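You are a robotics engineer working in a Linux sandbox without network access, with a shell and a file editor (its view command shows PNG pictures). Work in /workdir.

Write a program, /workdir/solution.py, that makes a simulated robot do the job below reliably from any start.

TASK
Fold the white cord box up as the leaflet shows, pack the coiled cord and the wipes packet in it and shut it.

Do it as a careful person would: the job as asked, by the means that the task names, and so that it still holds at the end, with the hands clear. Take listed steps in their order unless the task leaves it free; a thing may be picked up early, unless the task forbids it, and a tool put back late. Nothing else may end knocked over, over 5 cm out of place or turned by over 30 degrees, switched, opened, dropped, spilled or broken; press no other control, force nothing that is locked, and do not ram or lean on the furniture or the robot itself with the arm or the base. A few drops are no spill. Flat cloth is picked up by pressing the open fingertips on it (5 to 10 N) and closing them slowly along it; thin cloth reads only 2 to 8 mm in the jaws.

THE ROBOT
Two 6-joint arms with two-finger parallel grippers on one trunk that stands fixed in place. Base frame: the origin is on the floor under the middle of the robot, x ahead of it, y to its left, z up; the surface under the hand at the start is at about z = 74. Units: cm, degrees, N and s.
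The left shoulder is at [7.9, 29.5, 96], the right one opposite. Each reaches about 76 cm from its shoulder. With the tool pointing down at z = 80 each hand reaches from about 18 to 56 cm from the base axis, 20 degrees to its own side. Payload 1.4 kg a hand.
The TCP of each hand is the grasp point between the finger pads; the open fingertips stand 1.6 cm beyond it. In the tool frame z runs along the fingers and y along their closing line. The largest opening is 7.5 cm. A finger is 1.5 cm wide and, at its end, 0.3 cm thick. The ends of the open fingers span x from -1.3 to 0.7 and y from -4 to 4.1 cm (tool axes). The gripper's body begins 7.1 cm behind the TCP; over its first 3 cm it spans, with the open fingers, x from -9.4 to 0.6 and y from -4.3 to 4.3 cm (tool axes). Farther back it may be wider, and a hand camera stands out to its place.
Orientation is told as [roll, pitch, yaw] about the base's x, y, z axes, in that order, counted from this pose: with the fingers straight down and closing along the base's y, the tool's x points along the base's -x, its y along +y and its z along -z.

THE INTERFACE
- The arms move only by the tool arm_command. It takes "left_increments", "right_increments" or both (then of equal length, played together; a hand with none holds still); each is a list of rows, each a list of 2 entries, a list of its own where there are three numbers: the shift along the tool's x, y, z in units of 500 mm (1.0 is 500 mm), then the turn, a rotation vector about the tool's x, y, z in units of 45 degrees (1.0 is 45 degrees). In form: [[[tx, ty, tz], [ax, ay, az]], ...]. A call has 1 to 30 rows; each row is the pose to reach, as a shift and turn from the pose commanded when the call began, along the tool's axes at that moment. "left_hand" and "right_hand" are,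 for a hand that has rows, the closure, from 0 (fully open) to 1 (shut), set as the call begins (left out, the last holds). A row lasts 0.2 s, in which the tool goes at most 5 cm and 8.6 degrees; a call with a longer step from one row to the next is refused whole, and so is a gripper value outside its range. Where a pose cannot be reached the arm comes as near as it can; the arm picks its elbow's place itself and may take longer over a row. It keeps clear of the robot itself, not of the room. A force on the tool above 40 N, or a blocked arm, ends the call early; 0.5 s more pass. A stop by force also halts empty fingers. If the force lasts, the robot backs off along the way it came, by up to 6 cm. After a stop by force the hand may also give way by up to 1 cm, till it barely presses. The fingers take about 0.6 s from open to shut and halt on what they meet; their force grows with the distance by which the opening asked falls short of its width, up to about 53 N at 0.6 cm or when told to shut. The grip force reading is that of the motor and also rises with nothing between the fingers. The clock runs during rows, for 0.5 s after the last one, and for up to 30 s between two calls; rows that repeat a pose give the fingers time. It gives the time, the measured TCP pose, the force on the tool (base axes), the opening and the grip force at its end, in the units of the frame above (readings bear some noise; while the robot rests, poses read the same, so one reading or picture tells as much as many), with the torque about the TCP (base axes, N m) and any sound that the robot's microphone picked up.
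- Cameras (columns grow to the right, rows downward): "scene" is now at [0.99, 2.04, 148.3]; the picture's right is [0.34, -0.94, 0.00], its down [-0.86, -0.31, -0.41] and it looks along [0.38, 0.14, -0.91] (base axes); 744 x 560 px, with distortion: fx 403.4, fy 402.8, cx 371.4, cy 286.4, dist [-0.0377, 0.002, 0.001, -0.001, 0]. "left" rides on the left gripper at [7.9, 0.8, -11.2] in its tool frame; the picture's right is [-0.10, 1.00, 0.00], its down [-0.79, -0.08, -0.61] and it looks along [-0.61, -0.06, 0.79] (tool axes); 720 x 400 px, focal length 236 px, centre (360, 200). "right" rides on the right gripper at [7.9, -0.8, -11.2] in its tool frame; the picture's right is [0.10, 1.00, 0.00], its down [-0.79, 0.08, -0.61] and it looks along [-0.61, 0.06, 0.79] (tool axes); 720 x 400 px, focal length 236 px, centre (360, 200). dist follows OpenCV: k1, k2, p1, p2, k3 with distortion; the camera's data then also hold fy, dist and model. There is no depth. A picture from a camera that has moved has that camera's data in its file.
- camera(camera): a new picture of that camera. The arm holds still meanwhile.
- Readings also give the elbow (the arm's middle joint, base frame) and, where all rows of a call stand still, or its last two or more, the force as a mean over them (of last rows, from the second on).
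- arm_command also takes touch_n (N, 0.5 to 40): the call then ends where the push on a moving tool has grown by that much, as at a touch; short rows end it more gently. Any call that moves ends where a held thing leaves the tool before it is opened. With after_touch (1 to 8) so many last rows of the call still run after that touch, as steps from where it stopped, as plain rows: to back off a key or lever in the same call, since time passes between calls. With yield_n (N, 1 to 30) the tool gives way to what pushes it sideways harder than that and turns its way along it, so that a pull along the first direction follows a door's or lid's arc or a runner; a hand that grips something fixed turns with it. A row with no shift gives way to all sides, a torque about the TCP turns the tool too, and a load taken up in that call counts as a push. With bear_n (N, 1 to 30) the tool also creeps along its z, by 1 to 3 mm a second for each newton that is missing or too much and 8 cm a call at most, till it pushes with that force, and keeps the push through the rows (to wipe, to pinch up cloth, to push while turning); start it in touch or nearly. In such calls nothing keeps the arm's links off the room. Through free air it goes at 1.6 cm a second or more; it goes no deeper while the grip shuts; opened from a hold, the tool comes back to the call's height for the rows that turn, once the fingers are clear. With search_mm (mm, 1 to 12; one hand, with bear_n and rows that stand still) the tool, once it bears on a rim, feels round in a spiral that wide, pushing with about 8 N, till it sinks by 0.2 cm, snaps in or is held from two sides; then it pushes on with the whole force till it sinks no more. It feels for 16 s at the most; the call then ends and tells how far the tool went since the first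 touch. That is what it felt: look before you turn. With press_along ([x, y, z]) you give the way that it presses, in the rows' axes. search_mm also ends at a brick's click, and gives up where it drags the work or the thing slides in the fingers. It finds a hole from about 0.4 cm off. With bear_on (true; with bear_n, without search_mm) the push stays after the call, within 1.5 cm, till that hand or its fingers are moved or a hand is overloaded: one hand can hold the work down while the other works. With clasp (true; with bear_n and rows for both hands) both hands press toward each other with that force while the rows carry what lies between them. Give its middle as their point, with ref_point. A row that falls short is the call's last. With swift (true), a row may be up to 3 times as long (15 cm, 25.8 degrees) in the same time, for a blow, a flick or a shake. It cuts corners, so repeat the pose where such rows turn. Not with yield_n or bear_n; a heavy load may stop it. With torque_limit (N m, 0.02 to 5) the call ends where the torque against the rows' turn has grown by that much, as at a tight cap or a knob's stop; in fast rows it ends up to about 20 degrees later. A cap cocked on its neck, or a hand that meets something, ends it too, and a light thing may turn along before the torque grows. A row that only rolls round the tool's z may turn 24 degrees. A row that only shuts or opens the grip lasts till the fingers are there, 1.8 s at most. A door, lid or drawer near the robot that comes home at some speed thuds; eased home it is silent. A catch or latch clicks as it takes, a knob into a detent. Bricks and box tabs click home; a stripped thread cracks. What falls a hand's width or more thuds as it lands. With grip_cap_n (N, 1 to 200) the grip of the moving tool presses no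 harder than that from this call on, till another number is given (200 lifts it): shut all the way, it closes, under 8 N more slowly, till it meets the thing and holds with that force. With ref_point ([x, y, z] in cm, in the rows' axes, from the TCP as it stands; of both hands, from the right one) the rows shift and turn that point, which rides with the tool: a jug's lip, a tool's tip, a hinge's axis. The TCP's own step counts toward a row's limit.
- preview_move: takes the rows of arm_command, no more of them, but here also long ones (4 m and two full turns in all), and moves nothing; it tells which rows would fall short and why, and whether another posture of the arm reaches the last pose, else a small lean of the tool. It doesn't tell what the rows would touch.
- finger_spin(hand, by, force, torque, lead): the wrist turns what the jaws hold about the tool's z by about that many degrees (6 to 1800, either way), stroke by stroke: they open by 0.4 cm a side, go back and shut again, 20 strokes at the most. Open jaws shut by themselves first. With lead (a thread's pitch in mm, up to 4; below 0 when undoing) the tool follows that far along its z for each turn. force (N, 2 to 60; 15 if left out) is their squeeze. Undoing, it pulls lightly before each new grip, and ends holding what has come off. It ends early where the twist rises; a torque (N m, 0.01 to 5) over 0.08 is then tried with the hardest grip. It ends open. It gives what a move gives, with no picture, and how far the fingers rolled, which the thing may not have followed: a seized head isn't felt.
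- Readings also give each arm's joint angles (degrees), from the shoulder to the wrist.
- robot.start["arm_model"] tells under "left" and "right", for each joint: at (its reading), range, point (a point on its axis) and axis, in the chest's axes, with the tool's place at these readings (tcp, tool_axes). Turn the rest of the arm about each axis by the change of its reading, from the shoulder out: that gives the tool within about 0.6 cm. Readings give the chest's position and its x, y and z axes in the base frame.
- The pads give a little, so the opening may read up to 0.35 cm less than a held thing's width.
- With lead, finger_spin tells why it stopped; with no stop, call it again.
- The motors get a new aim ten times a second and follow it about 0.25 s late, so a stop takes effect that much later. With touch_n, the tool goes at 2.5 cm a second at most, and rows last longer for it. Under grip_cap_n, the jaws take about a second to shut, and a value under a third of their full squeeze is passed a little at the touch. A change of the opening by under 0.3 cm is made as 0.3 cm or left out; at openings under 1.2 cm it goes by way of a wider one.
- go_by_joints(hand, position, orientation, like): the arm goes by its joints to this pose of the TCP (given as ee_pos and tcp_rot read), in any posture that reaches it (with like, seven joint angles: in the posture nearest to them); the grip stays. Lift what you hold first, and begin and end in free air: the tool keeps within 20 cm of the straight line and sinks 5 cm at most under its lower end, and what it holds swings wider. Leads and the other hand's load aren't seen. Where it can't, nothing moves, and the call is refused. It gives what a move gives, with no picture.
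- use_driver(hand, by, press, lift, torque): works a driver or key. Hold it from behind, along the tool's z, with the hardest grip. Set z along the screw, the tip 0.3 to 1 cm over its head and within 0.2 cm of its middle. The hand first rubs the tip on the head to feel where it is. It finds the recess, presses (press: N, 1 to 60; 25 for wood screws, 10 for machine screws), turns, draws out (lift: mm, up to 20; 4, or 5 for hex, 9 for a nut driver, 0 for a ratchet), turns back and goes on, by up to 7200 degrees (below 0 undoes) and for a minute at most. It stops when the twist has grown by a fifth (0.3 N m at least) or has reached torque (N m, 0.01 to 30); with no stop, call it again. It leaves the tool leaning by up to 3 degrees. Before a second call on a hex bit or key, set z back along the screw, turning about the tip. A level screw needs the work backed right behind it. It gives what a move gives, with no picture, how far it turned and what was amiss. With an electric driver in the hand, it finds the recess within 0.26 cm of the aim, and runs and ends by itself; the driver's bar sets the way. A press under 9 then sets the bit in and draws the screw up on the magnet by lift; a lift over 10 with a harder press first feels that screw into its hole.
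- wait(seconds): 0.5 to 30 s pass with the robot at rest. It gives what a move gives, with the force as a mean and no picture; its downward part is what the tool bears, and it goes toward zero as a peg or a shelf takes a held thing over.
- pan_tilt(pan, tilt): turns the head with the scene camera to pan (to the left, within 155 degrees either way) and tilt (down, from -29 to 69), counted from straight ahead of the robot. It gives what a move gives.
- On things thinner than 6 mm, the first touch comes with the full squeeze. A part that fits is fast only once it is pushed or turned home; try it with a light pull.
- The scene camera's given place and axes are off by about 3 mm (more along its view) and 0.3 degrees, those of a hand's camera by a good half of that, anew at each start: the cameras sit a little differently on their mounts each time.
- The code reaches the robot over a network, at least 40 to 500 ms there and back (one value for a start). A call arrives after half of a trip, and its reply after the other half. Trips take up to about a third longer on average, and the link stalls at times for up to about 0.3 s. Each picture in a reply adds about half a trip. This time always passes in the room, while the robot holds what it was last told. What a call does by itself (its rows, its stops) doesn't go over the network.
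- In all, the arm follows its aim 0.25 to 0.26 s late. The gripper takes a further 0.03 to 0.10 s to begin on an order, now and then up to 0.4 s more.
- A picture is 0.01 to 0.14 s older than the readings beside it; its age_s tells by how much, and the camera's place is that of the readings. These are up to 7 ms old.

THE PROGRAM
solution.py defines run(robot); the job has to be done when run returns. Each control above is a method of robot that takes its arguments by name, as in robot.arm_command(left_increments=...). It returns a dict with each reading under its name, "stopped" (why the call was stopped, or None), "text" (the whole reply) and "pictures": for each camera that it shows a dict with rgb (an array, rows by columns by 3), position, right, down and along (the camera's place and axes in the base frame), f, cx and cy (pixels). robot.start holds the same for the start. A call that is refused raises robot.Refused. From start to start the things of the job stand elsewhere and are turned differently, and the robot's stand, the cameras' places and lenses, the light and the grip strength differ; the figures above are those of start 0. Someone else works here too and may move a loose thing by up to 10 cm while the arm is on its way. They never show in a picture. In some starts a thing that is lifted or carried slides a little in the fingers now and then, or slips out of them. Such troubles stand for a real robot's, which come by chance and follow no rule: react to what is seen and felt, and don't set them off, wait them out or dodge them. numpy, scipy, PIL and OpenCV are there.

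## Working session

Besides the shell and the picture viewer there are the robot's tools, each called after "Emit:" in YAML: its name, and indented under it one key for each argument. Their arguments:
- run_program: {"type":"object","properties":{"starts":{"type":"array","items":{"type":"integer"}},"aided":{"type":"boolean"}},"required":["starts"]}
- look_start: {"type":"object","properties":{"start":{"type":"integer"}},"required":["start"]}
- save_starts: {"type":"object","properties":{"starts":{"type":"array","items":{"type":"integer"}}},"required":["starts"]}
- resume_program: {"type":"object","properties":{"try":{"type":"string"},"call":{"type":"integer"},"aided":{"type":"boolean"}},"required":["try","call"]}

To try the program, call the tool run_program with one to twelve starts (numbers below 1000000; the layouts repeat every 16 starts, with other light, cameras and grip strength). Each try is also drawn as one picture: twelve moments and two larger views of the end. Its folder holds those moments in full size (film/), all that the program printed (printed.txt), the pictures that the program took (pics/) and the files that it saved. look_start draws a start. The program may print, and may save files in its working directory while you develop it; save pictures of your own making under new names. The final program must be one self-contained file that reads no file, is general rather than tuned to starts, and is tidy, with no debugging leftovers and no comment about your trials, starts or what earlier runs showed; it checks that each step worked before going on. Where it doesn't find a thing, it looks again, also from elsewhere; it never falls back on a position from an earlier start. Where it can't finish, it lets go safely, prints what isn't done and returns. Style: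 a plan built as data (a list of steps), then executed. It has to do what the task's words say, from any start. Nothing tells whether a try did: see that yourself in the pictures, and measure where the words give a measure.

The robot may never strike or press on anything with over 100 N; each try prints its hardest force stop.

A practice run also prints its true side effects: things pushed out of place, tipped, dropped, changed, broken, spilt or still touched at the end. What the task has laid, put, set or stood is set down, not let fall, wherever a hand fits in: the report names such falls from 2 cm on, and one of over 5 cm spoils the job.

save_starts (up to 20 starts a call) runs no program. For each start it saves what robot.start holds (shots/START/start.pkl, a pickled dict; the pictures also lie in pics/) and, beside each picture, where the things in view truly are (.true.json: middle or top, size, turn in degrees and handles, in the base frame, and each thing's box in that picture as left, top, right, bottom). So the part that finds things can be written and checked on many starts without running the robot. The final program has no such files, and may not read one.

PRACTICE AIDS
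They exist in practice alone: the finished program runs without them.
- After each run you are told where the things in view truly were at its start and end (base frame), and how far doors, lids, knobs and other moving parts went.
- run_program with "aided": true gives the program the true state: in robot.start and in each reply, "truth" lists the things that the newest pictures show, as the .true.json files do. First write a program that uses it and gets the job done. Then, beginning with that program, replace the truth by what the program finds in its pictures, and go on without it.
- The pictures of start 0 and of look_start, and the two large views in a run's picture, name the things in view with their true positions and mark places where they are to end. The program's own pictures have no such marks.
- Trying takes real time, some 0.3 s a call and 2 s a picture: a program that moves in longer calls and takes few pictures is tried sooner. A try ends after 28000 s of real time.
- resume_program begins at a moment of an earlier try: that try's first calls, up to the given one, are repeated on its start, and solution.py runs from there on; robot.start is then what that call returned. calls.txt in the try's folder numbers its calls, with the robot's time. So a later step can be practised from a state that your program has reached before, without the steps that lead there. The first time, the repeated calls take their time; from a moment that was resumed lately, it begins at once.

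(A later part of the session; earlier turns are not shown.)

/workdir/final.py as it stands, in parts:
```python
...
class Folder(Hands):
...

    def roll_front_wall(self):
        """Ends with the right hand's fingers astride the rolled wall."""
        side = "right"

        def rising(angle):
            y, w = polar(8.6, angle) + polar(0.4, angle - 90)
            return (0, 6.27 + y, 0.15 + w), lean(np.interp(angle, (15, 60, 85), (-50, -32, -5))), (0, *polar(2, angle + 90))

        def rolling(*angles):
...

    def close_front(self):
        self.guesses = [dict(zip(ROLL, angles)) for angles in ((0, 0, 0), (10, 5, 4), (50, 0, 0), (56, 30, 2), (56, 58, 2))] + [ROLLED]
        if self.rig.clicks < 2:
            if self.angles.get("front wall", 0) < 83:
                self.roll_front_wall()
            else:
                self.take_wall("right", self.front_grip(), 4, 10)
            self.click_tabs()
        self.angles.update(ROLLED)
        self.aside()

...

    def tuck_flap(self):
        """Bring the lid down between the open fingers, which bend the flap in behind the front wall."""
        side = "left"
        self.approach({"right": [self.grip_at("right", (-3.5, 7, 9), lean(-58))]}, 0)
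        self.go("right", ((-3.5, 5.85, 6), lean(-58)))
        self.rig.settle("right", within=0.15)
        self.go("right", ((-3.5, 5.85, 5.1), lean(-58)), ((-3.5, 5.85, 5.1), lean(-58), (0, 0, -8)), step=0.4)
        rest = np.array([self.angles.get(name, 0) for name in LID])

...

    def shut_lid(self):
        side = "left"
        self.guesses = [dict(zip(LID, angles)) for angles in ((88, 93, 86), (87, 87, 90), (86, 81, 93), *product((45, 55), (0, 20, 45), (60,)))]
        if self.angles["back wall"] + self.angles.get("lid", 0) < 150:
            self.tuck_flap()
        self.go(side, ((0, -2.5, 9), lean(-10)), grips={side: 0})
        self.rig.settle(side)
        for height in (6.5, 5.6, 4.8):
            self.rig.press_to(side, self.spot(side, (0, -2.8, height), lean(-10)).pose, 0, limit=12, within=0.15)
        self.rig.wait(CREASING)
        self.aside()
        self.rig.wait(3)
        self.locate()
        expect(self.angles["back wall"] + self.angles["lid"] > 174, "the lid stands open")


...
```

```bash
cd /workdir; ls runs/073_start17 | head -20; grep -n '"left", -1\|"left", 0' runs/073_start17/*.py runs/076*/*.py | head; grep -n "Lb[0-9]*" -o runs/073_start20/log.txt | tail -0; for s in 32 33 34 35 36 37 38 39 40 41 43; do echo -n "$s "; grep "roll_front_wall>hold_at_once:998" runs/078_start$s/log.txt | cut -c1-150; grep "withdraw:959>retreat>ease" runs/078_start$s/log.txt | head -1 | cut -c1-150; done; sed -n '/==== step 11.*call 358/,/==== step 11.*call 391/p' runs/078_start42/log.txt | cut -c1-190 | sed 's/roll_front_wall/rfw/;s/close_front/cf/'
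```

```text
calls.txt
ck_01.pkl
ck_02.pkl
ck_03.pkl
ck_04.pkl
ck_05.pkl
ck_06.pkl
ck_07.pkl
ck_08.pkl
ck_09.pkl
ck_10.pkl
ck_11.pkl
ck_114.pkl
ck_117.pkl
ck_12.pkl
ck_13.pkl
ck_14.pkl
ck_15.pkl
ck_16.pkl
ck_17.pkl
runs/073_start17/solution.py:1128:            self.hold_at_once("left", -1.5, 1.5, lean(-30), 20)
runs/073_start17/solution.py:1134:            self.hold("left", -1.5, 1.5, lean(-30), 20)
runs/076_start20/solution.py:1132:            self.hold_at_once("left", -1.5, 0.2, lean(-32), 20)
runs/076_start20/solution.py:1138:            self.hold("left", -1.5, 0.2, lean(-32), 20)
32 329 close_front:1176>roll_front_wall>hold_at_once:998  l(-1.9 0.7 -0.2) e(-0.4 0.5 -0.5) p(0 0 -20) w0.00 | Ls82 Rs82 Lf85 Rf84 Lb92 Rb92 F9 T5 I4 | 3
373 withdraw:959>retreat>ease:943  l(-1.4 -0.7 0.2) e(-0.4 0.1 -0.1) p(0 0 0) w0.00 | Ls90 Rs90 Lf90 Rf90 Lb91 Rb92 F88 T97 I56 | 33.9 0.1 74.1 y89.0 
33 329 close_front:1176>roll_front_wall>hold_at_once:998  l(-2.1 0.6 0.1) e(-0.6 0.4 -0.2) p(0 0 -20) w0.00 | Ls84 Rs81 Lf84 Rf84 Lb90 Rb91 F10 T5 I5 | 3
374 withdraw:959>retreat>ease:943  l(-2.0 -0.6 0.6) e(-0.4 -0.0 0.3) p(0 0 0) w0.00 | Ls90 Rs90 Lf90 Rf90 Lb90 Rb91 F88 T97 I55 | 34.5 -0.1 74.1 y88.9
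34 316 close_front:1176>roll_front_wall>hold_at_once:998  l(-2.4 0.7 0.0) e(-0.9 0.5 -0.3) p(0 0 -20) w0.00 | Ls83 Rs83 Lf84 Rf84 Lb91 Rb86 F9 T5 I4 | 34
356 withdraw:959>retreat>ease:943  l(-1.8 -0.8 0.5) e(-0.4 0.0 0.2) p(0 0 0) w0.00 | Ls90 Rs90 Lf90 Rf90 Lb91 Rb86 F88 T97 I53 | 34.1 0.1 74.1 y88.8 t
35 315 close_front:1176>roll_front_wall>hold_at_once:998  l(-1.9 0.6 0.0) e(-0.4 0.4 -0.3) p(0 0 -20) w0.00 | Ls84 Rs82 Lf84 Rf84 Lb91 Rb90 F8 T4 I4 | 34
362 withdraw:959>retreat>ease:943  l(-1.8 -0.7 0.4) e(-0.2 -0.0 0.1) p(0 0 0) w0.00 | Ls90 Rs90 Lf90 Rf90 Lb91 Rb90 F88 T97 I56 | 34.2 -0.3 74.1 y89.0
36 301 close_front:1176>roll_front_wall>hold_at_once:998  l(-1.9 0.6 0.0) e(-0.4 0.4 -0.3) p(0 0 -20) w0.00 | Ls83 Rs84 Lf85 Rf82 Lb92 Rb91 F9 T5 I4 | 32
345 withdraw:959>retreat>ease:943  l(-1.6 -0.8 0.5) e(-0.2 0.0 0.2) p(0 0 0) w0.00 | Ls90 Rs90 Lf90 Rf90 Lb92 Rb91 F88 T97 I56 | 32.8 -0.3 74.1 y86.9 
37 322 close_front:1176>roll_front_wall>hold_at_once:998  l(-2.1 0.5 0.1) e(-0.6 0.3 -0.2) p(0 0 -20) w0.00 | Ls84 Rs84 Lf85 Rf84 Lb88 Rb91 F8 T4 I4 | 33
364 withdraw:959>retreat>ease:943  l(-1.7 -1.3 0.4) e(-0.5 -0.1 0.1) p(0 0 0) w0.00 | Ls91 Rs91 Lf90 Rf90 Lb88 Rb91 F89 T97 I57 | 33.4 0.6 74.1 y88.6 
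38 307 close_front:1176>roll_front_wall>hold_at_once:998  l(-2.0 0.8 -0.2) e(-0.5 0.6 -0.5) p(0 0 -20) w0.00 | Ls83 Rs84 Lf85 Rf83 Lb92 Rb90 F8 T4 I4 | 3
352 withdraw:959>retreat>ease:943  l(-1.8 -0.6 0.3) e(-0.4 0.1 0.0) p(0 0 0) w0.00 | Ls90 Rs90 Lf90 Rf90 Lb91 Rb90 F88 T97 I57 | 37.5 0.6 74.1 y88.6 t
39 335 close_front:1176>roll_front_wall>hold_at_once:998  l(-2.0 0.6 0.4) e(-0.5 0.4 0.1) p(0 0 -20) w0.00 | Ls85 Rs84 Lf85 Rf84 Lb91 Rb90 F8 T4 I4 | 34.
382 withdraw:959>retreat>ease:943  l(-1.7 -1.1 0.7) e(-0.4 0.0 0.4) p(0 0 0) w0.00 | Ls90 Rs90 Lf90 Rf90 Lb91 Rb90 F90 T97 I56 | 34.1 0.3 74.1 y89.0 t
40 309 close_front:1176>roll_front_wall>hold_at_once:998  l(-1.7 0.6 -0.0) e(-0.2 0.4 -0.3) p(0 0 -20) w0.00 | Ls83 Rs82 Lf85 Rf84 Lb89 Rb92 F9 T5 I4 | 3
352 withdraw:959>retreat>ease:943  l(-1.3 -0.6 0.3) e(-0.3 0.0 0.0) p(0 0 0) w0.00 | Ls90 Rs90 Lf90 Rf90 Lb89 Rb92 F88 T96 I55 | 33.3 0.9 74.1 y88.2 t
41 335 close_front:1176>roll_front_wall>hold_at_once:998  l(-1.7 0.5 0.3) e(-0.2 0.3 -0.0) p(0 0 -20) w0.00 | Ls85 Rs83 Lf85 Rf83 Lb91 Rb92 F9 T5 I4 | 34
378 withdraw:959>retreat>ease:943  l(-1.4 -0.7 0.6) e(0.0 -0.0 0.3) p(0 0 0) w0.00 | Ls90 Rs90 Lf90 Rf90 Lb91 Rb92 F90 T98 I58 | 34.2 0.0 74.1 y88.2 t
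43 324 close_front:1176>roll_front_wall>hold_at_once:998  l(-2.0 0.5 0.1) e(-0.5 0.3 -0.2) p(0 0 -20) w0.00 | Ls84 Rs84 Lf85 Rf84 Lb91 Rb88 F8 T4 I4 | 34
371 withdraw:959>retreat>ease:943  l(-1.8 -0.8 0.5) e(-0.3 -0.0 0.2) p(0 0 0) w0.00 | Ls90 Rs90 Lf90 Rf90 Lb91 Rb88 F89 T97 I60 | 34.3 -0.3 74.1 y87.6
==== step 11 roll the front wall over the ears till its tabs click call 358 t 975
359 LOC 33.5 0.2 y89.5 Ls82 Rs81 Lf103 Rf99 Lb86 Rb87 F53 T63 I17 || T58 I33 | 33.6 0.4 74.2 y0.0 t0 C(47.0 41.1 74.8 y-101 t0) W(53.1 -27.6 74.8 y0 t0)
360 rfw:1138>hold>approach:981  l(-2.5 0.9 7.6) e(-1.0 0.7 -0.4) p(0 0 0) w0.00 | Ls81 Rs82 Lf89 Rf89 Lb88 Rb90 F54 T58 I33 | 33.6 0.4 74.2 y89.6 t0
361 LOC 33.5 0.2 y89.5 Ls82 Rs80 Lf101 Rf99 Lb86 Rb87 F56 T50 I37 || Ls81 Rs82 Lf89 Rf89 Lb88 Rb90 F54 T58 I33 | 33.6 0.4 74.2 y89.6 t0 C(47.0 41.1 74.8 y-101 t0) W(53.1 -27.6 74.8 y0 t0)
362 rfw:1138>hold>hold_at_once:997  l(-2.2 0.4 1.7) e(-0.7 0.2 -0.3) p(0 0 0) w0.00 | Ls81 Rs82 Lf89 Rf89 Lb88 Rb90 F54 T58 I33 | 33.6 0.4 74.2 y89.6 t0
363 rfw:1138>hold>hold_at_once:998  l(-2.0 0.6 -0.2) e(-0.5 0.4 -0.5) p(0 0 -20) w0.00 | Ls81 Rs82 Lf89 Rf89 Lb88 Rb86 F54 T58 I33 | 33.6 0.4 74.1 y89.6 t0
364 LOC 33.5 0.2 y89.3 Ls82 Rs80 Lf103 Rf100 Lb85 Rb87 F55 T54 I15 || Ls81 Rs82 Lf89 Rf89 Lb88 Rb86 F54 T58 I33 | 33.6 0.4 74.1 y89.6 t0 W(53.1 -27.6 74.8 y0 t0)
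365 cf:1176>rfw:1139  r(-0.7 17.3 7.2) e(-0.7 0.3 -0.1) p(0 0 0) w5.83 | Ls81 Rs82 Lf89 Rf89 Lb88 Rb86 F54 T58 I33 | 33.6 0.4 74.1 y89.6 t0
366 cf:1176>rfw>press:1129  r(0.0 5.6 6.8) e(0.0 0.0 0.0) p(0 0 0) w5.83 | Ls81 Rs82 Lf89 Rf89 Lb88 Rb86 F54 T58 I33 | 33.6 0.4 74.1 y89.6 t0
367 cf:1176>rfw>press:1129  r(-0.0 5.2 5.8) e(-0.0 0.0 -0.1) p(0 0 0) w5.83 | Ls81 Rs82 Lf89 Rf89 Lb88 Rb86 F54 T58 I33 | 33.6 0.4 74.1 y89.6 t0
368 cf:1176>rfw>press:1129  r(0.0 5.6 5.5) e(0.0 -0.1 -0.0) p(0 0 0) w5.83 | Ls81 Rs82 Lf89 Rf89 Lb88 Rb86 F54 T58 I33 | 33.6 0.4 74.1 y89.6 t0
369 cf:1176>rfw>press:1129  r(-0.0 6.5 5.0) e(-0.0 0.1 -0.2) p(0 0 0) w5.83 | Ls81 Rs82 Lf89 Rf89 Lb88 Rb86 F54 T58 I33 | 33.6 0.4 74.1 y89.6 t0
370 cf:1176>rfw>press:1129  r(-0.1 7.2 4.8) e(-0.1 0.0 -0.1) p(0 0 0) w5.83 | Ls81 Rs82 Lf89 Rf89 Lb88 Rb86 F54 T58 I33 | 33.6 0.4 74.1 y89.6 t0
371 cf:1176>rfw>press:1129  r(-0.1 8.0 4.4) e(-0.1 0.1 -0.1) p(0 0 0) w5.83 | Ls81 Rs82 Lf89 Rf89 Lb88 Rb86 F52 T58 I33 | 33.6 0.4 74.1 y89.6 t0
373 cf:1176>rfw:1145  r(-0.0 7.2 7.4) e(-0.0 -0.0 -0.1) p(0 0 0) w5.83 | Ls81 Rs82 Lf89 Rf89 Lb88 Rb86 F47 T51 I29 | 33.6 0.4 74.1 y89.6 t0
374 cf:1176>rfw>press:1129  r(0.1 6.1 6.5) e(0.1 -0.1 0.1) p(0 0 0) w5.83 | Ls81 Rs82 Lf89 Rf89 Lb88 Rb86 F47 T51 I29 | 33.6 0.4 74.1 y89.6 t0
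375 cf:1176>rfw>press:1129  r(-0.1 5.9 5.1) e(-0.1 0.1 0.0) p(0 0 0) w5.83 | Ls81 Rs82 Lf89 Rf89 Lb88 Rb86 F47 T51 I29 | 33.6 0.4 74.1 y89.6 t0
376 cf:1176>rfw>press:1129  r(-0.1 6.1 4.4) e(-0.1 0.5 0.3) p(0 0 0) w5.83 | Ls81 Rs82 Lf89 Rf89 Lb88 Rb86 F42 T60 I30 | 33.6 0.4 74.1 y89.6 t0
377 cf:1176>rfw>press:1129  r(-0.2 6.3 4.0) e(-0.2 0.6 -0.1) p(0 -1 -2) w5.83 | Ls81 Rs82 Lf89 Rf89 Lb88 Rb86 F36 T70 I33 | 33.6 0.4 74.1 y89.6 t0
378 cf:1176>rfw>press:1129  r(-0.1 6.0 4.2) e(-0.1 0.3 0.1) p(0 -2 -1) w5.83 | Ls81 Rs82 Lf89 Rf89 Lb88 Rb86 F39 T74 I33 | 33.6 0.4 74.1 y89.6 t0
379 cf:1176>rfw>press:1129  r(-0.1 5.6 4.3) e(-0.1 -0.1 0.2) p(-0 -3 -2) w5.83 | Ls81 Rs82 Lf89 Rf89 Lb88 Rb86 F43 T78 I34 | 33.6 0.4 74.1 y89.6 t0
380 cf:1176>rfw>press:1129  r(-0.1 5.3 4.5) e(-0.1 0.5 1.2) p(-0 -3 -2) w4.07 | Ls83 Rs83 Lf105 Rf104 Lb88 Rb86 F56 T80 I31 | 33.6 0.4 74.1 y89.6 t0
381 cf:1176>rfw>press:1129  r(-0.1 5.5 4.3) e(-0.1 0.6 1.0) p(0 -5 -9) w4.10 | Ls84 Rs84 Lf103 Rf102 Lb88 Rb86 F53 T87 I26 | 33.6 0.4 74.1 y89.6 t0
382 cf:1176>rfw>press:1129  r(-0.2 7.3 1.3) e(-0.2 2.5 -2.0) p(0 -8 -15) w4.10 | Ls86 Rs86 Lf93 Rf93 Lb88 Rb86 F6 T115 I42 | 33.6 0.4 74.1 y89.6 t0
383 cf:1176>rfw>press:1129  r(-0.3 2.3 1.2) e(-0.3 -2.5 -2.1) p(-1 -10 -5) w4.03 | Ls81 Rs82 Lf98 Rf98 Lb88 Rb86 F19 T98 I40 | 33.6 0.4 74.1 y89.6 t0
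## Could not roll the front wall over the ears till its tabs click: a move was cut short: right hand out of reach, approached as far as the arm can: row 1 (row 1: the arm would meet the othe
384 let_go:1602>withdraw>retreat:950  l(-2.3 1.9 0.4) e(-0.4 -2.3 -5.4) p(0 0 0) w0.00 | Ls81 Rs82 Lf92 Rf101 Lb88 Rb73 F22 T63 I33 | 33.7 0.5 74.1 y89.6 t0
## Could not let go: a move was cut short: left hand out of reach, approached as far as the arm can: row 2 (row 2: the arm would meet the other arm; short by 1.0 cm and 2.0 degrees).
385 let_go:1602>withdraw>retreat:950  l(-1.8 5.5 7.1) e(0.4 0.2 0.6) p(0 0 0) w0.00 | Ls81 Rs82 Lf92 Rf101 Lb88 Rb73 F22 T63 I33 | 33.7 0.5 74.1 y89.6 t0
386 let_go:1601  r(-0.2 1.7 1.3) e(0.1 -0.1 0.0) p(0 0 0) w7.49 | Ls81 Rs82 Lf92 Rf89 Lb88 Rb73 F18 T61 I32 | 33.7 0.5 74.2 y89.6 t0
387 let_go:1602>withdraw>retreat:950  r(0.5 1.6 9.0) e(0.8 -1.3 0.8) p(0 0 0) w7.49 | Ls81 Rs82 Lf92 Rf89 Lb88 Rb73 F18 T61 I32 | 33.7 0.5 74.2 y89.6 t0
388 aside:975>rise>retreat:950  l(-2.0 5.7 8.5) e(0.1 0.4 0.5) p(0 0 0) w0.00 | Ls81 Rs82 Lf92 Rf89 Lb88 Rb73 F18 T61 I32 | 33.7 0.5 74.2 y89.6 t0
389 let_go:1603>aside:977  l(-3.9 35.1 24.9) e(-0.0 0.3 0.6) p(0 0 0) w0.00 r(-2.4 35.2 23.0) e(0.7 -0.1 -1.3) p(0 0 0) w7.49 | F18 T61 I32 | 33.7 0.5 74.2 y89.1 t0
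==== end 11 False F18 T61 I32 | 33.7 0.5 74.2 y89.1 t0 W(53.1 -27.6 74.8 y0 t0)
##   at call 391 F18 T61 I32 | 33.7 0.5 74.2 y89.1 t0
==== step 11 roll the front wall over the ears till its tabs click call 391 t 1041
```

```bash
cd /workdir; sed -n '/==== step 19/,$p' runs/078_start38/log.txt | head -90 | cut -c1-200 | sed 's/shut_lid/sl/;s/tuck_flap/tf/;s/Ls90 Rs90 //;s/Lf90 Rf90 //;s/Lb89 Rb89 //'
```

```text
==== step 19 shut the lid call 557 t 1428
558 LOC 37.4 5.1 y84.6 Ls107 Rs88 Lf90 Rf85 Lb87 Rb88 F88 T77 I99 B41 D-2 Lw89 Rw90 P54 || Ls89 Lb91 Rb90 B38 Lw90 Rw89 P53 | 37.3 5.5 74.1 y84.1 t0 C(39.8 5.5 75.1 y154 t0) W(32.1 5.9 75.1 y85 t0)
559 sl:1317>tf>approach:981  r(-5.1 8.1 7.7) e(-1.6 1.1 -1.3) p(0 0 0) w0.00 | Ls89 Rs89 Lb91 Rb90 F89 T82 I97 B38 Lw90 Rw89 P53 | 37.3 5.5 74.1 y84.1 t0
560 LOC 37.4 5.1 y84.7 Ls108 Rs88 Lf90 Rf85 Lb87 Rb90 F87 T77 I99 B42 D-3 Lw89 Rw90 P53 || Ls89 Rs89 Lb91 Rb90 F89 T82 I97 B38 Lw90 Rw89 P53 | 37.3 5.5 74.1 y84.1 t0 C(39.8 5.5 75.1 y154 t0) W(32.1 5.
561 sl:1317>tf:1281  r(-4.2 6.2 5.7) e(-0.7 0.3 -0.3) p(0 0 0) w0.00 | Ls89 Rs89 Lb91 Rb90 F89 T82 I97 B38 Lw90 Rw89 P53 | 37.3 5.5 74.1 y84.1 t0
562 sl:1317>tf:1282  r(-3.0 5.7 6.2) e(0.5 -0.2 0.2) p(0 0 0) w0.00 | Ls89 Rs89 Lb91 Rb90 F89 T82 I97 B38 Lw90 Rw89 P53 | 37.3 5.5 74.1 y84.1 t0
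563 sl:1317>tf:1282  r(-4.1 6.2 5.6) e(-0.6 0.4 -0.4) p(0 0 0) w0.00 | Ls89 Rs89 Lb91 Rb90 F89 T82 I97 B38 Lw90 Rw89 P53 | 37.3 5.5 74.1 y84.1 t0
564 sl:1317>tf:1282  r(-3.6 6.1 5.8) e(-0.1 0.3 -0.2) p(0 0 0) w0.00 | Ls89 Rs89 Lb91 Rb90 F89 T82 I97 B38 Lw90 Rw89 P53 | 37.3 5.5 74.1 y84.1 t0
565 sl:1317>tf:1282  r(-3.5 5.8 6.0) e(0.0 -0.1 -0.0) p(0 0 0) w0.00 | Ls89 Rs89 Lb91 Rb90 F89 T82 I97 B38 Lw90 Rw89 P53 | 37.3 5.5 74.1 y84.1 t0
566 sl:1317>tf:1283  r(-3.4 5.8 5.0) e(0.1 -0.0 -0.1) p(0 0 -8) w0.00 | Ls89 Rs89 Lb91 Rb90 F90 T82 I97 B38 Lw90 Rw89 P53 | 37.3 5.5 74.1 y84.1 t0
567 sl:1317>tf:1298  l(-0.3 21.6 10.1) e(-0.3 0.1 -0.1) p(0 0 0) w4.18 | Ls89 Rs89 Lb91 Rb90 F90 T82 I97 B38 Lw90 Rw89 P53 | 37.4 5.5 74.1 y84.1 t0
568 sl:1317>tf:1299  l(0.1 21.3 10.2) e(0.1 -0.1 -0.0) p(0 0 0) w4.18 | Ls89 Rs89 Lb91 Rb90 F90 T82 I97 B38 Lw90 Rw89 P53 | 37.4 5.5 74.1 y84.1 t0
569 sl:1317>tf:1300  l(-0.1 10.5 15.3) e(-0.1 0.2 -0.2) p(0 0 0) w4.18 | Ls89 Rs89 Lb91 Rb90 F90 T82 I97 B74 D4 Lw90 Rw89 P54 | 37.4 5.5 74.1 y84.1 t0
570 sl:1317>tf:1304  l(-0.1 5.2 15.4) e(-0.1 0.0 -0.0) p(0 0 0) w3.87 | Ls89 Rs89 Lb91 Rb90 F91 T82 I97 B90 D7 Lw90 Rw89 P54 | 37.4 5.5 74.1 y84.1 t0
571 sl:1317>tf:1304  l(-0.1 2.6 14.8) e(-0.1 -0.0 0.1) p(0 0 0) w3.87 | Ls89 Rs89 Lb91 Rb90 F91 T82 I97 B91 D18 Lw90 Rw89 P54 | 37.4 5.5 74.1 y84.1 t0
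572 sl:1317>tf:1304  l(0.1 1.0 14.8) e(0.1 -0.6 0.3) p(0 0 0) w4.88 | Ls89 Rs89 Lb91 Rb90 F91 T82 I97 B90 D19 Lw90 Rw89 P63 | 37.4 5.5 74.1 y84.1 t0
573 sl:1317>tf:1304  l(0.1 1.8 14.4) e(0.1 0.2 -0.1) p(-0 1 -2) w4.88 | Ls89 Rs89 Lb91 Rb90 F91 T82 I97 B90 D17 Lw90 Rw89 P78 | 37.4 5.5 74.1 y84.1 t0
574 sl:1317>tf:1304  l(-0.0 1.6 14.4) e(-0.0 -0.0 -0.1) p(-0 0 -2) w4.88 | Ls89 Rs89 Lb91 Rb90 F91 T82 I97 B90 D17 Lw90 Rw89 P79 | 37.4 5.5 74.1 y84.1 t0
575 sl:1317>tf:1304  l(0.0 0.8 13.9) e(0.0 -0.6 0.1) p(-0 0 -2) w4.40 | Ls89 Rs89 Lb91 Rb90 F90 T82 I97 B90 D23 Lw90 Rw89 P80 | 37.4 5.5 74.1 y84.1 t0
576 sl:1317>tf:1304  l(0.1 1.6 14.0) e(0.1 0.2 0.1) p(-0 2 -2) w4.40 | Ls89 Rs89 Lb91 Rb90 F90 T82 I97 B90 D20 Lw90 Rw89 P88 | 37.4 5.6 74.1 y84.1 t0
577 sl:1317>tf:1304  l(-0.1 1.3 13.6) e(-0.1 -0.1 -0.3) p(-0 1 -2) w4.40 | Ls89 Rs89 Lb91 Rb90 F90 T82 I97 B90 D21 Lw90 Rw89 P92 | 37.4 5.6 74.1 y84.1 t0
578 sl:1317>tf:1304  l(0.0 1.7 13.8) e(0.0 0.3 -0.0) p(-1 2 -1) w4.40 | Ls89 Rs89 Lb91 Rb90 F91 T82 I97 B90 D20 Lw90 Rw89 P91 | 37.4 5.6 74.1 y84.1 t0
579 sl:1317>tf:1304  l(-0.2 1.4 13.9) e(-0.2 -0.0 0.1) p(-0 1 -2) w4.40 | Ls89 Rs89 Lb91 Rb90 F91 T82 I97 B90 D20 Lw90 Rw89 P90 | 37.4 5.6 74.1 y84.1 t0
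580 sl:1317>tf:1304  l(-0.1 0.0 13.2) e(-0.1 -0.7 0.2) p(-0 1 -2) w3.81 | Ls89 Rs89 Lb91 Rb90 F90 T82 I97 B90 D29 Lw90 Rw89 P90 | 37.4 5.6 74.1 y84.1 t0
581 sl:1317>tf:1304  l(-0.0 0.8 13.1) e(-0.0 0.1 0.1) p(-0 2 -3) w3.81 | Ls89 Rs89 Lb91 Rb90 F90 T82 I97 B89 D29 Lw90 Rw89 P100 | 37.4 5.6 74.1 y84.1 t0
582 sl:1317>tf:1304  l(-0.1 -0.6 11.7) e(-0.1 -0.0 -0.1) p(-0 2 -3) w3.54 | Ls89 Rs89 Lb91 Rb90 F90 T82 I97 B90 D38 Lw90 Rw89 P106 | 37.4 5.6 74.1 y84.1 t0
583 sl:1317>tf:1304  l(-0.1 -1.7 10.0) e(-0.1 0.1 -0.1) p(-0 2 -3) w3.61 | Ls89 Rs89 Lb91 Rb90 F90 T82 I97 B87 D54 Lw90 Rw89 P106 | 37.4 5.6 74.1 y84.1 t0
584 sl:1317>tf:1304  l(-0.1 -2.0 8.8) e(-0.1 -0.0 -0.2) p(-0 2 -3) w3.61 | Ls89 Rs89 F90 T82 I97 B83 D66 Lw90 Rw89 P103 | 37.4 5.6 74.1 y84.1 t0
585 sl:1317>tf:1304  l(-0.2 -2.4 7.5) e(-0.2 -0.3 -0.3) p(-0 2 -3) w4.05 | Ls89 Rs89 F90 T82 I97 B85 D73 Lw90 Rw89 P99 | 37.4 5.6 74.1 y84.1 t0
586 sl:1317>tf:1304  l(-0.1 -2.3 7.4) e(-0.1 -0.3 -0.4) p(-0 3 -4) w4.03 | Ls89 Rs89 F90 T82 I97 B85 D73 Lw90 Rw89 P100 | 37.4 5.6 74.1 y84.1 t0
587 sl:1317>tf:1304  l(0.0 -2.0 8.0) e(0.0 0.0 0.2) p(-0 3 -2) w4.03 | Ls89 Rs89 F90 T82 I97 B84 D71 Lw90 Rw89 P104 | 37.4 5.6 74.1 y84.1 t0
588 sl:1317>tf:1304  l(-0.2 -1.7 7.1) e(-0.2 0.2 0.1) p(-0 3 -2) w4.47 | Ls89 Rs89 F90 T82 I97 B85 D73 Lw90 Rw89 P110 | 37.4 5.6 74.1 y84.3 t0
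589 sl:1317>tf:1304  l(-0.1 -1.7 6.9) e(-0.1 0.2 -0.0) p(0 3 -2) w4.47 | Ls89 Rs89 F90 T82 I97 B85 D73 Lw90 Rw89 P111 | 37.4 5.6 74.1 y84.3 t0
590 sl:1317>tf:1304  l(-0.2 -1.6 5.7) e(-0.2 0.3 -0.4) p(0 3 -2) w5.02 | Ls89 Rs89 F90 T82 I97 B86 D81 Lw89 Rw89 P113 | 37.4 5.6 74.1 y84.3 t0
591 sl:1317>tf:1304  l(-0.2 -1.6 5.7) e(-0.2 0.3 -0.4) p(-0 2 -3) w5.32 | Ls89 Rs89 F90 T82 I97 B86 D81 Lw89 Rw89 P109 | 37.4 5.6 74.1 y84.3 t0
592 sl:1317>tf:1304  l(-0.2 -1.7 5.8) e(-0.2 0.2 -0.3) p(0 2 -1) w5.32 | Ls89 Rs89 F90 T82 I97 B86 D81 Lw89 Rw89 P109 | 37.4 5.6 74.1 y84.3 t0
593 sl:1317>tf:1304  l(-0.1 -2.0 6.0) e(-0.1 -0.1 -0.1) p(0 2 1) w5.32 | Ls89 Rs89 F90 T82 I97 B86 D79 Lw89 Rw89 P103 | 37.4 5.6 74.1 y84.3 t0
594 sl:1317>tf:1306  l(-0.1 -2.0 6.6) e(-0.1 0.6 0.6) p(0 2 1) w5.83 | Ls89 Rs89 F90 T82 I97 B85 D75 Lw89 Rw89 P93 | 37.4 5.6 74.1 y84.3 t0
595 sl:1317>tf:1306  l(-0.1 -2.1 6.4) e(-0.1 0.5 0.4) p(0 0 -2) w5.83 | Ls89 Rs89 F90 T82 I97 B85 D76 Lw89 Rw89 P92 | 37.4 5.6 74.1 y84.3 t0
596 sl:1317>tf:1306  l(-0.3 -2.3 6.4) e(-0.3 0.2 0.4) p(0 -0 -3) w5.83 | Ls89 Rs89 F90 T82 I97 B85 D76 Lw89 Rw89 P92 | 37.4 5.6 74.1 y84.3 t0
597 sl:1317>tf:1306  l(-0.1 -2.2 6.4) e(-0.1 0.4 0.3) p(1 -1 -4) w5.85 | Ls89 Rs89 F90 T82 I97 B85 D76 Lw89 Rw89 P92 | 37.4 5.6 74.1 y84.3 t0
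598 sl:1317>tf:1306  l(-0.2 -2.4 6.4) e(-0.2 0.1 0.3) p(1 -1 -5) w5.85 | Ls89 Rs89 F90 T82 I97 B85 D76 Lw89 Rw89 P92 | 37.4 5.6 74.1 y84.3 t0
599 sl:1317>tf:1306  l(-0.1 -2.3 6.7) e(-0.1 0.6 0.8) p(1 -1 -5) w6.27 | Ls89 Rs89 F90 T83 I96 B85 D76 Lw89 Rw89 P91 | 37.4 5.6 74.1 y84.3 t0
600 sl:1317>tf:1306  l(-0.2 -2.4 6.5) e(-0.2 0.5 0.6) p(1 -3 -8) w6.27 | Ls89 Rs89 F90 T84 I95 B85 D76 Lw89 Rw89 P91 | 37.4 5.6 74.1 y84.3 t0
601 sl:1317>tf:1306  l(-0.3 -2.6 6.5) e(-0.3 0.3 0.6) p(1 -4 -10) w6.27 | Ls89 Rs89 F90 T86 I93 B85 D76 Lw89 Rw89 P91 | 37.4 5.6 74.1 y84.3 t0
602 sl:1317>tf:1306  l(-0.3 -2.6 6.5) e(-0.3 0.3 0.6) p(1 -5 -11) w6.27 | Ls89 Rs89 F90 T87 I92 B85 D76 Lw89 Rw89 P90 | 37.4 5.6 74.1 y84.3 t0
603 sl:1317>tf:1306  l(-0.3 -2.6 6.4) e(-0.3 0.3 0.6) p(1 -5 -11) w6.27 | Ls89 Rs89 F90 T88 I92 B85 D76 Lw89 Rw89 P90 | 37.4 5.6 74.1 y84.3 t0
604 sl:1317>tf:1306  l(-0.2 -2.7 6.9) e(-0.2 0.4 1.2) p(1 -5 -11) w6.60 | Ls89 Rs89 F90 T88 I91 B85 D76 Lw89 Rw89 P90 | 37.4 5.6 74.1 y84.3 t0
605 sl:1317>tf:1306  l(-0.2 -2.8 6.8) e(-0.2 0.4 1.1) p(1 -6 -10) w6.60 | Ls89 Rs89 F89 T89 I90 B85 D76 Lw89 Rw89 P90 | 37.4 5.6 74.1 y84.3 t0
606 sl:1317>tf:1306  l(-0.2 -2.8 6.8) e(-0.2 0.4 1.1) p(1 -6 -11) w6.60 | Ls89 Rs89 F89 T90 I90 B85 D76 Lw89 Rw89 P90 | 37.4 5.6 74.1 y84.3 t0
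607 sl:1317>tf:1306  l(-0.2 -2.8 6.8) e(-0.2 0.4 1.1) p(1 -5 -11) w6.60 | Ls89 Rs89 F89 T90 I89 B85 D76 Lw89 Rw89 P90 | 37.4 5.6 74.1 y84.3 t0
608 sl:1317>tf:1306  l(-0.2 -2.8 6.8) e(-0.2 0.3 1.1) p(1 -5 -11) w6.60 | Ls89 Rs89 F89 T90 I89 B85 D76 Lw89 Rw89 P90 | 37.4 5.6 74.1 y84.3 t0
609 withdraw:959>retreat>ease:943  r(-3.4 5.7 5.2) e(0.1 -0.2 0.1) p(0 0 0) w0.00 | Ls89 Rs89 F89 T91 I88 B85 D76 Lw89 Rw89 P90 | 37.4 5.6 74.1 y84.3 t0
610 tf:1307>withdraw>retreat:950  r(-2.9 12.6 9.3) e(0.6 -0.1 -0.1) p(0 0 0) w0.00 | Ls89 Rs89 F89 T91 I88 B85 D76 Lw89 Rw89 P90 | 37.4 5.6 74.1 y84.3 t0
611 sl:1317>tf>aside:977  r(-3.1 40.4 24.6) e(0.6 -0.3 0.2) p(0 0 0) w0.00 | Ls89 Rs89 F89 T91 I88 B85 D76 Lw89 Rw89 P90 | 37.4 5.6 74.1 y84.3 t0
612 rise:955>retreat>ease:943  l(-0.1 -2.7 7.0) e(-0.1 0.5 1.3) p(0 0 0) w6.58 | Ls89 Rs89 F89 T91 I88 B85 D76 Lw89 Rw89 P90 | 37.4 5.6 74.1 y84.1 t0
613 aside:975>rise>retreat:950  l(0.4 -3.1 18.5) e(0.4 0.0 -0.5) p(0 0 0) w6.58 | Ls89 Rs89 F89 T91 I88 B85 D76 Lw89 Rw89 P90 | 37.4 5.6 74.1 y84.1 t0
614 sl:1317>tf>aside:977  l(-10.5 28.9 24.3) e(-0.3 -0.1 -0.0) p(0 0 0) w6.58 | Ls89 T91 B85 D76 Lw89 Rw89 P90 | 37.4 5.6 74.1 y84.0 t0
615 LOC 37.6 4.6 y84.4 Ls111 Rs90 Lf90 Rf85 Lb87 Rb90 F94 T78 I99 B78 D84 Lw89 Rw90 P92 || Ls89 Rs89 F89 T91 B85 D76 Lw89 P90 | 37.4 5.6 74.1 y84.1 t0 C(39.9 5.5 75.1 y154 t0) W(32.2 6.0 75.1 y85 t0)
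616 sl:1318  l(-0.3 -2.6 8.7) e(-0.3 -0.1 -0.3) p(0 0 0) w0.00 | Ls89 Rs89 F89 T91 B85 D76 Lw89 P90 | 37.4 5.6 74.1 y84.1 t0
617 sl:1319  l(0.3 -2.9 9.2) e(0.3 -0.4 0.2) p(0 0 0) w0.00 | Ls89 Rs89 F89 T91 B85 D76 Lw89 P90 | 37.4 5.6 74.1 y84.1 t0
618 sl:1319  l(0.0 -2.4 9.0) e(0.0 0.1 0.0) p(0 0 0) w0.00 | Ls89 Rs89 F89 T91 B85 D76 Lw89 P90 | 37.4 5.6 74.1 y84.1 t0
619 sl:1321  l(-0.1 -2.5 8.0) e(-0.1 0.3 1.5) p(0 0 0) w0.00 | Ls89 Rs89 F89 T91 B85 D76 Lw89 P90 | 37.4 5.6 74.1 y84.1 t0
620 sl:1321  l(-0.1 -2.6 7.9) e(-0.1 0.2 1.4) p(1 -2 -6) w0.00 | Ls89 Rs89 F89 T91 B85 D76 Lw89 P90 | 37.4 5.6 74.1 y84.1 t0
621 sl:1321  l(-0.1 -2.6 7.8) e(-0.1 0.2 1.3) p(1 -4 -11) w0.00 | Ls89 Rs89 F89 T91 B85 D76 Lw89 P90 | 37.4 5.6 74.1 y84.3 t0
622 sl:1321  l(-0.1 -2.6 7.8) e(-0.1 0.2 1.3) p(1 -4 -11) w0.00 | Ls89 Rs89 F89 T91 B85 D76 Lw89 P90 | 37.4 5.6 74.1 y84.3 t0
623 sl:1321  l(-0.1 -2.6 7.8) e(-0.1 0.2 1.3) p(1 -4 -11) w0.00 | Ls89 Rs89 F89 T92 B85 D76 Lw89 P90 | 37.4 5.6 74.1 y84.3 t0
624 sl:1321  l(-0.1 -2.6 7.8) e(-0.1 0.2 2.2) p(1 -4 -11) w0.00 | Ls89 Rs89 F89 T92 B85 D76 Lw89 P90 | 37.4 5.6 74.1 y84.3 t0
625 sl:1321  l(-0.1 -2.6 7.7) e(-0.1 0.2 2.1) p(1 -4 -11) w0.00 | Ls89 Rs89 F89 T92 B85 D76 Lw89 P90 | 37.4 5.6 74.1 y84.3 t0
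626 sl:1321  l(-0.1 -2.6 7.7) e(-0.1 0.2 2.1) p(1 -4 -11) w0.00 | Ls89 Rs89 F89 T93 B85 D76 Lw89 P90 | 37.4 5.5 74.1 y84.3 t0
627 sl:1321  l(-0.1 -2.6 7.7) e(-0.1 0.2 2.1) p(1 -4 -11) w0.00 | F89 T94 B85 D76 Lw89 P90 | 37.4 5.5 74.1 y84.3 t0
628 sl:1321  l(-0.1 -2.6 7.7) e(-0.1 0.2 2.1) p(1 -4 -11) w0.00 | F89 T94 B85 D76 Lw89 P90 | 37.4 5.5 74.1 y84.3 t0
629 sl:1321  l(-0.1 -2.6 7.7) e(-0.1 0.2 2.9) p(1 -4 -11) w0.00 | F89 T94 B85 D76 Lw89 P90 | 37.4 5.5 74.1 y84.3 t0
630 sl:1321  l(-0.1 -2.7 7.7) e(-0.1 0.1 2.9) p(1 -4 -11) w0.00 | F89 T95 B85 D76 Lw89 P90 | 37.4 5.5 74.1 y84.3 t0
631 sl:1321  l(-0.1 -2.7 7.6) e(-0.1 0.1 2.8) p(1 -4 -11) w0.00 | F89 T95 B85 D76 Lw89 P90 | 37.4 5.5 74.1 y84.3 t0
632 sl:1321  l(-0.1 -2.7 7.6) e(-0.1 0.1 2.8) p(1 -4 -11) w0.00 | F89 T95 B85 D76 Lw89 P90 | 37.4 5.5 74.1 y84.3 t0
633 sl:1321  l(-0.1 -2.7 7.6) e(-0.1 0.1 2.8) p(1 -3 -11) w0.00 | F89 T95 B85 D76 Lw89 P90 | 37.4 5.5 74.1 y84.5 t0
635 rise:955>retreat>ease:943  l(-0.1 -2.7 7.8) e(-0.1 0.1 3.0) p(0 0 0) w0.00 | F89 T95 B85 D76 Lw89 P90 | 37.4 5.4 74.1 y84.3 t0
636 aside:975>rise>retreat:950  l(0.0 -2.5 19.0) e(0.0 0.3 -0.0) p(0 0 0) w0.00 | F89 T95 B85 D76 Lw89 P90 | 37.4 5.4 74.2 y84.3 t0
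637 sl:1323>aside:977  l(-10.7 29.5 24.2) e(-0.2 -0.0 -0.2) p(0 0 0) w0.00 | F89 T95 B85 D76 Lw89 P90 | 37.4 5.4 74.2 y84.3 t0
639 LOC 37.5 4.3 y84.4 Ls111 Rs90 Lf89 Rf85 Lb87 Rb90 F96 T79 I99 B76 D85 Lw89 Rw90 P89 || F89 T95 B85 D76 Lw89 P90 | 37.4 5.4 74.2 y84.3 t0 C(39.9 5.3 75.1 y154 t0) W(32.2 5.8 75.2 y85 t0)
## Could not shut the lid: the lid stands open.
640 let_go:1603>aside:977  l(-10.6 29.8 24.2) e(-0.1 -0.0 -0.1) p(0 0 0) w0.00 r(-3.7 40.0 24.3) e(-0.0 0.2 -0.0) p(0 0 0) w0.00 | F89 T95 B85 D76 Lw89 P90 | 37.4 5.4 74.2 y84.3 t0
==== end 19 False F89 T95 B85 D76 Lw89 P90 | 37.4 5.4 74.2 y84.3 t0 C(39.9 5.3 75.1 y154 t0) W(32.2 5.8 75.2 y85 t0)
##   at call 642 F89 T95 B85 D76 Lw89 P90 | 37.4 5.4 74.2 y84.3 t0
==== step 19 shut the lid call 642 t 1585
643 LOC 37.5 4.3 y84.4 Ls110 Rs91 Lf89 Rf85 Lb87 Rb90 F96 T79 I99 B76 D85 Lw89 Rw90 P88 || F89 T95 B85 D76 Lw89 P90 | 37.4 5.4 74.2 y84.3 t0 C(39.9 5.3 75.1 y154 t0) W(32.2 5.8 75.2 y85 t0)
644 sl:1318  l(-0.1 -2.2 8.7) e(-0.1 0.3 -0.3) p(0 0 0) w0.00 | F89 T95 B85 D76 Lw89 P90 | 37.4 5.4 74.2 y84.3 t0
645 sl:1319  l(0.3 -2.8 9.1) e(0.3 -0.3 0.1) p(0 0 0) w0.00 | F89 T95 B85 D76 Lw89 P90 | 37.4 5.4 74.2 y84.3 t0
646 sl:1319  l(-0.0 -2.5 9.0) e(-0.0 0.0 0.0) p(0 0 0) w0.00 | F89 T95 B85 D76 Lw89 P90 | 37.4 5.4 74.2 y84.3 t0
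```

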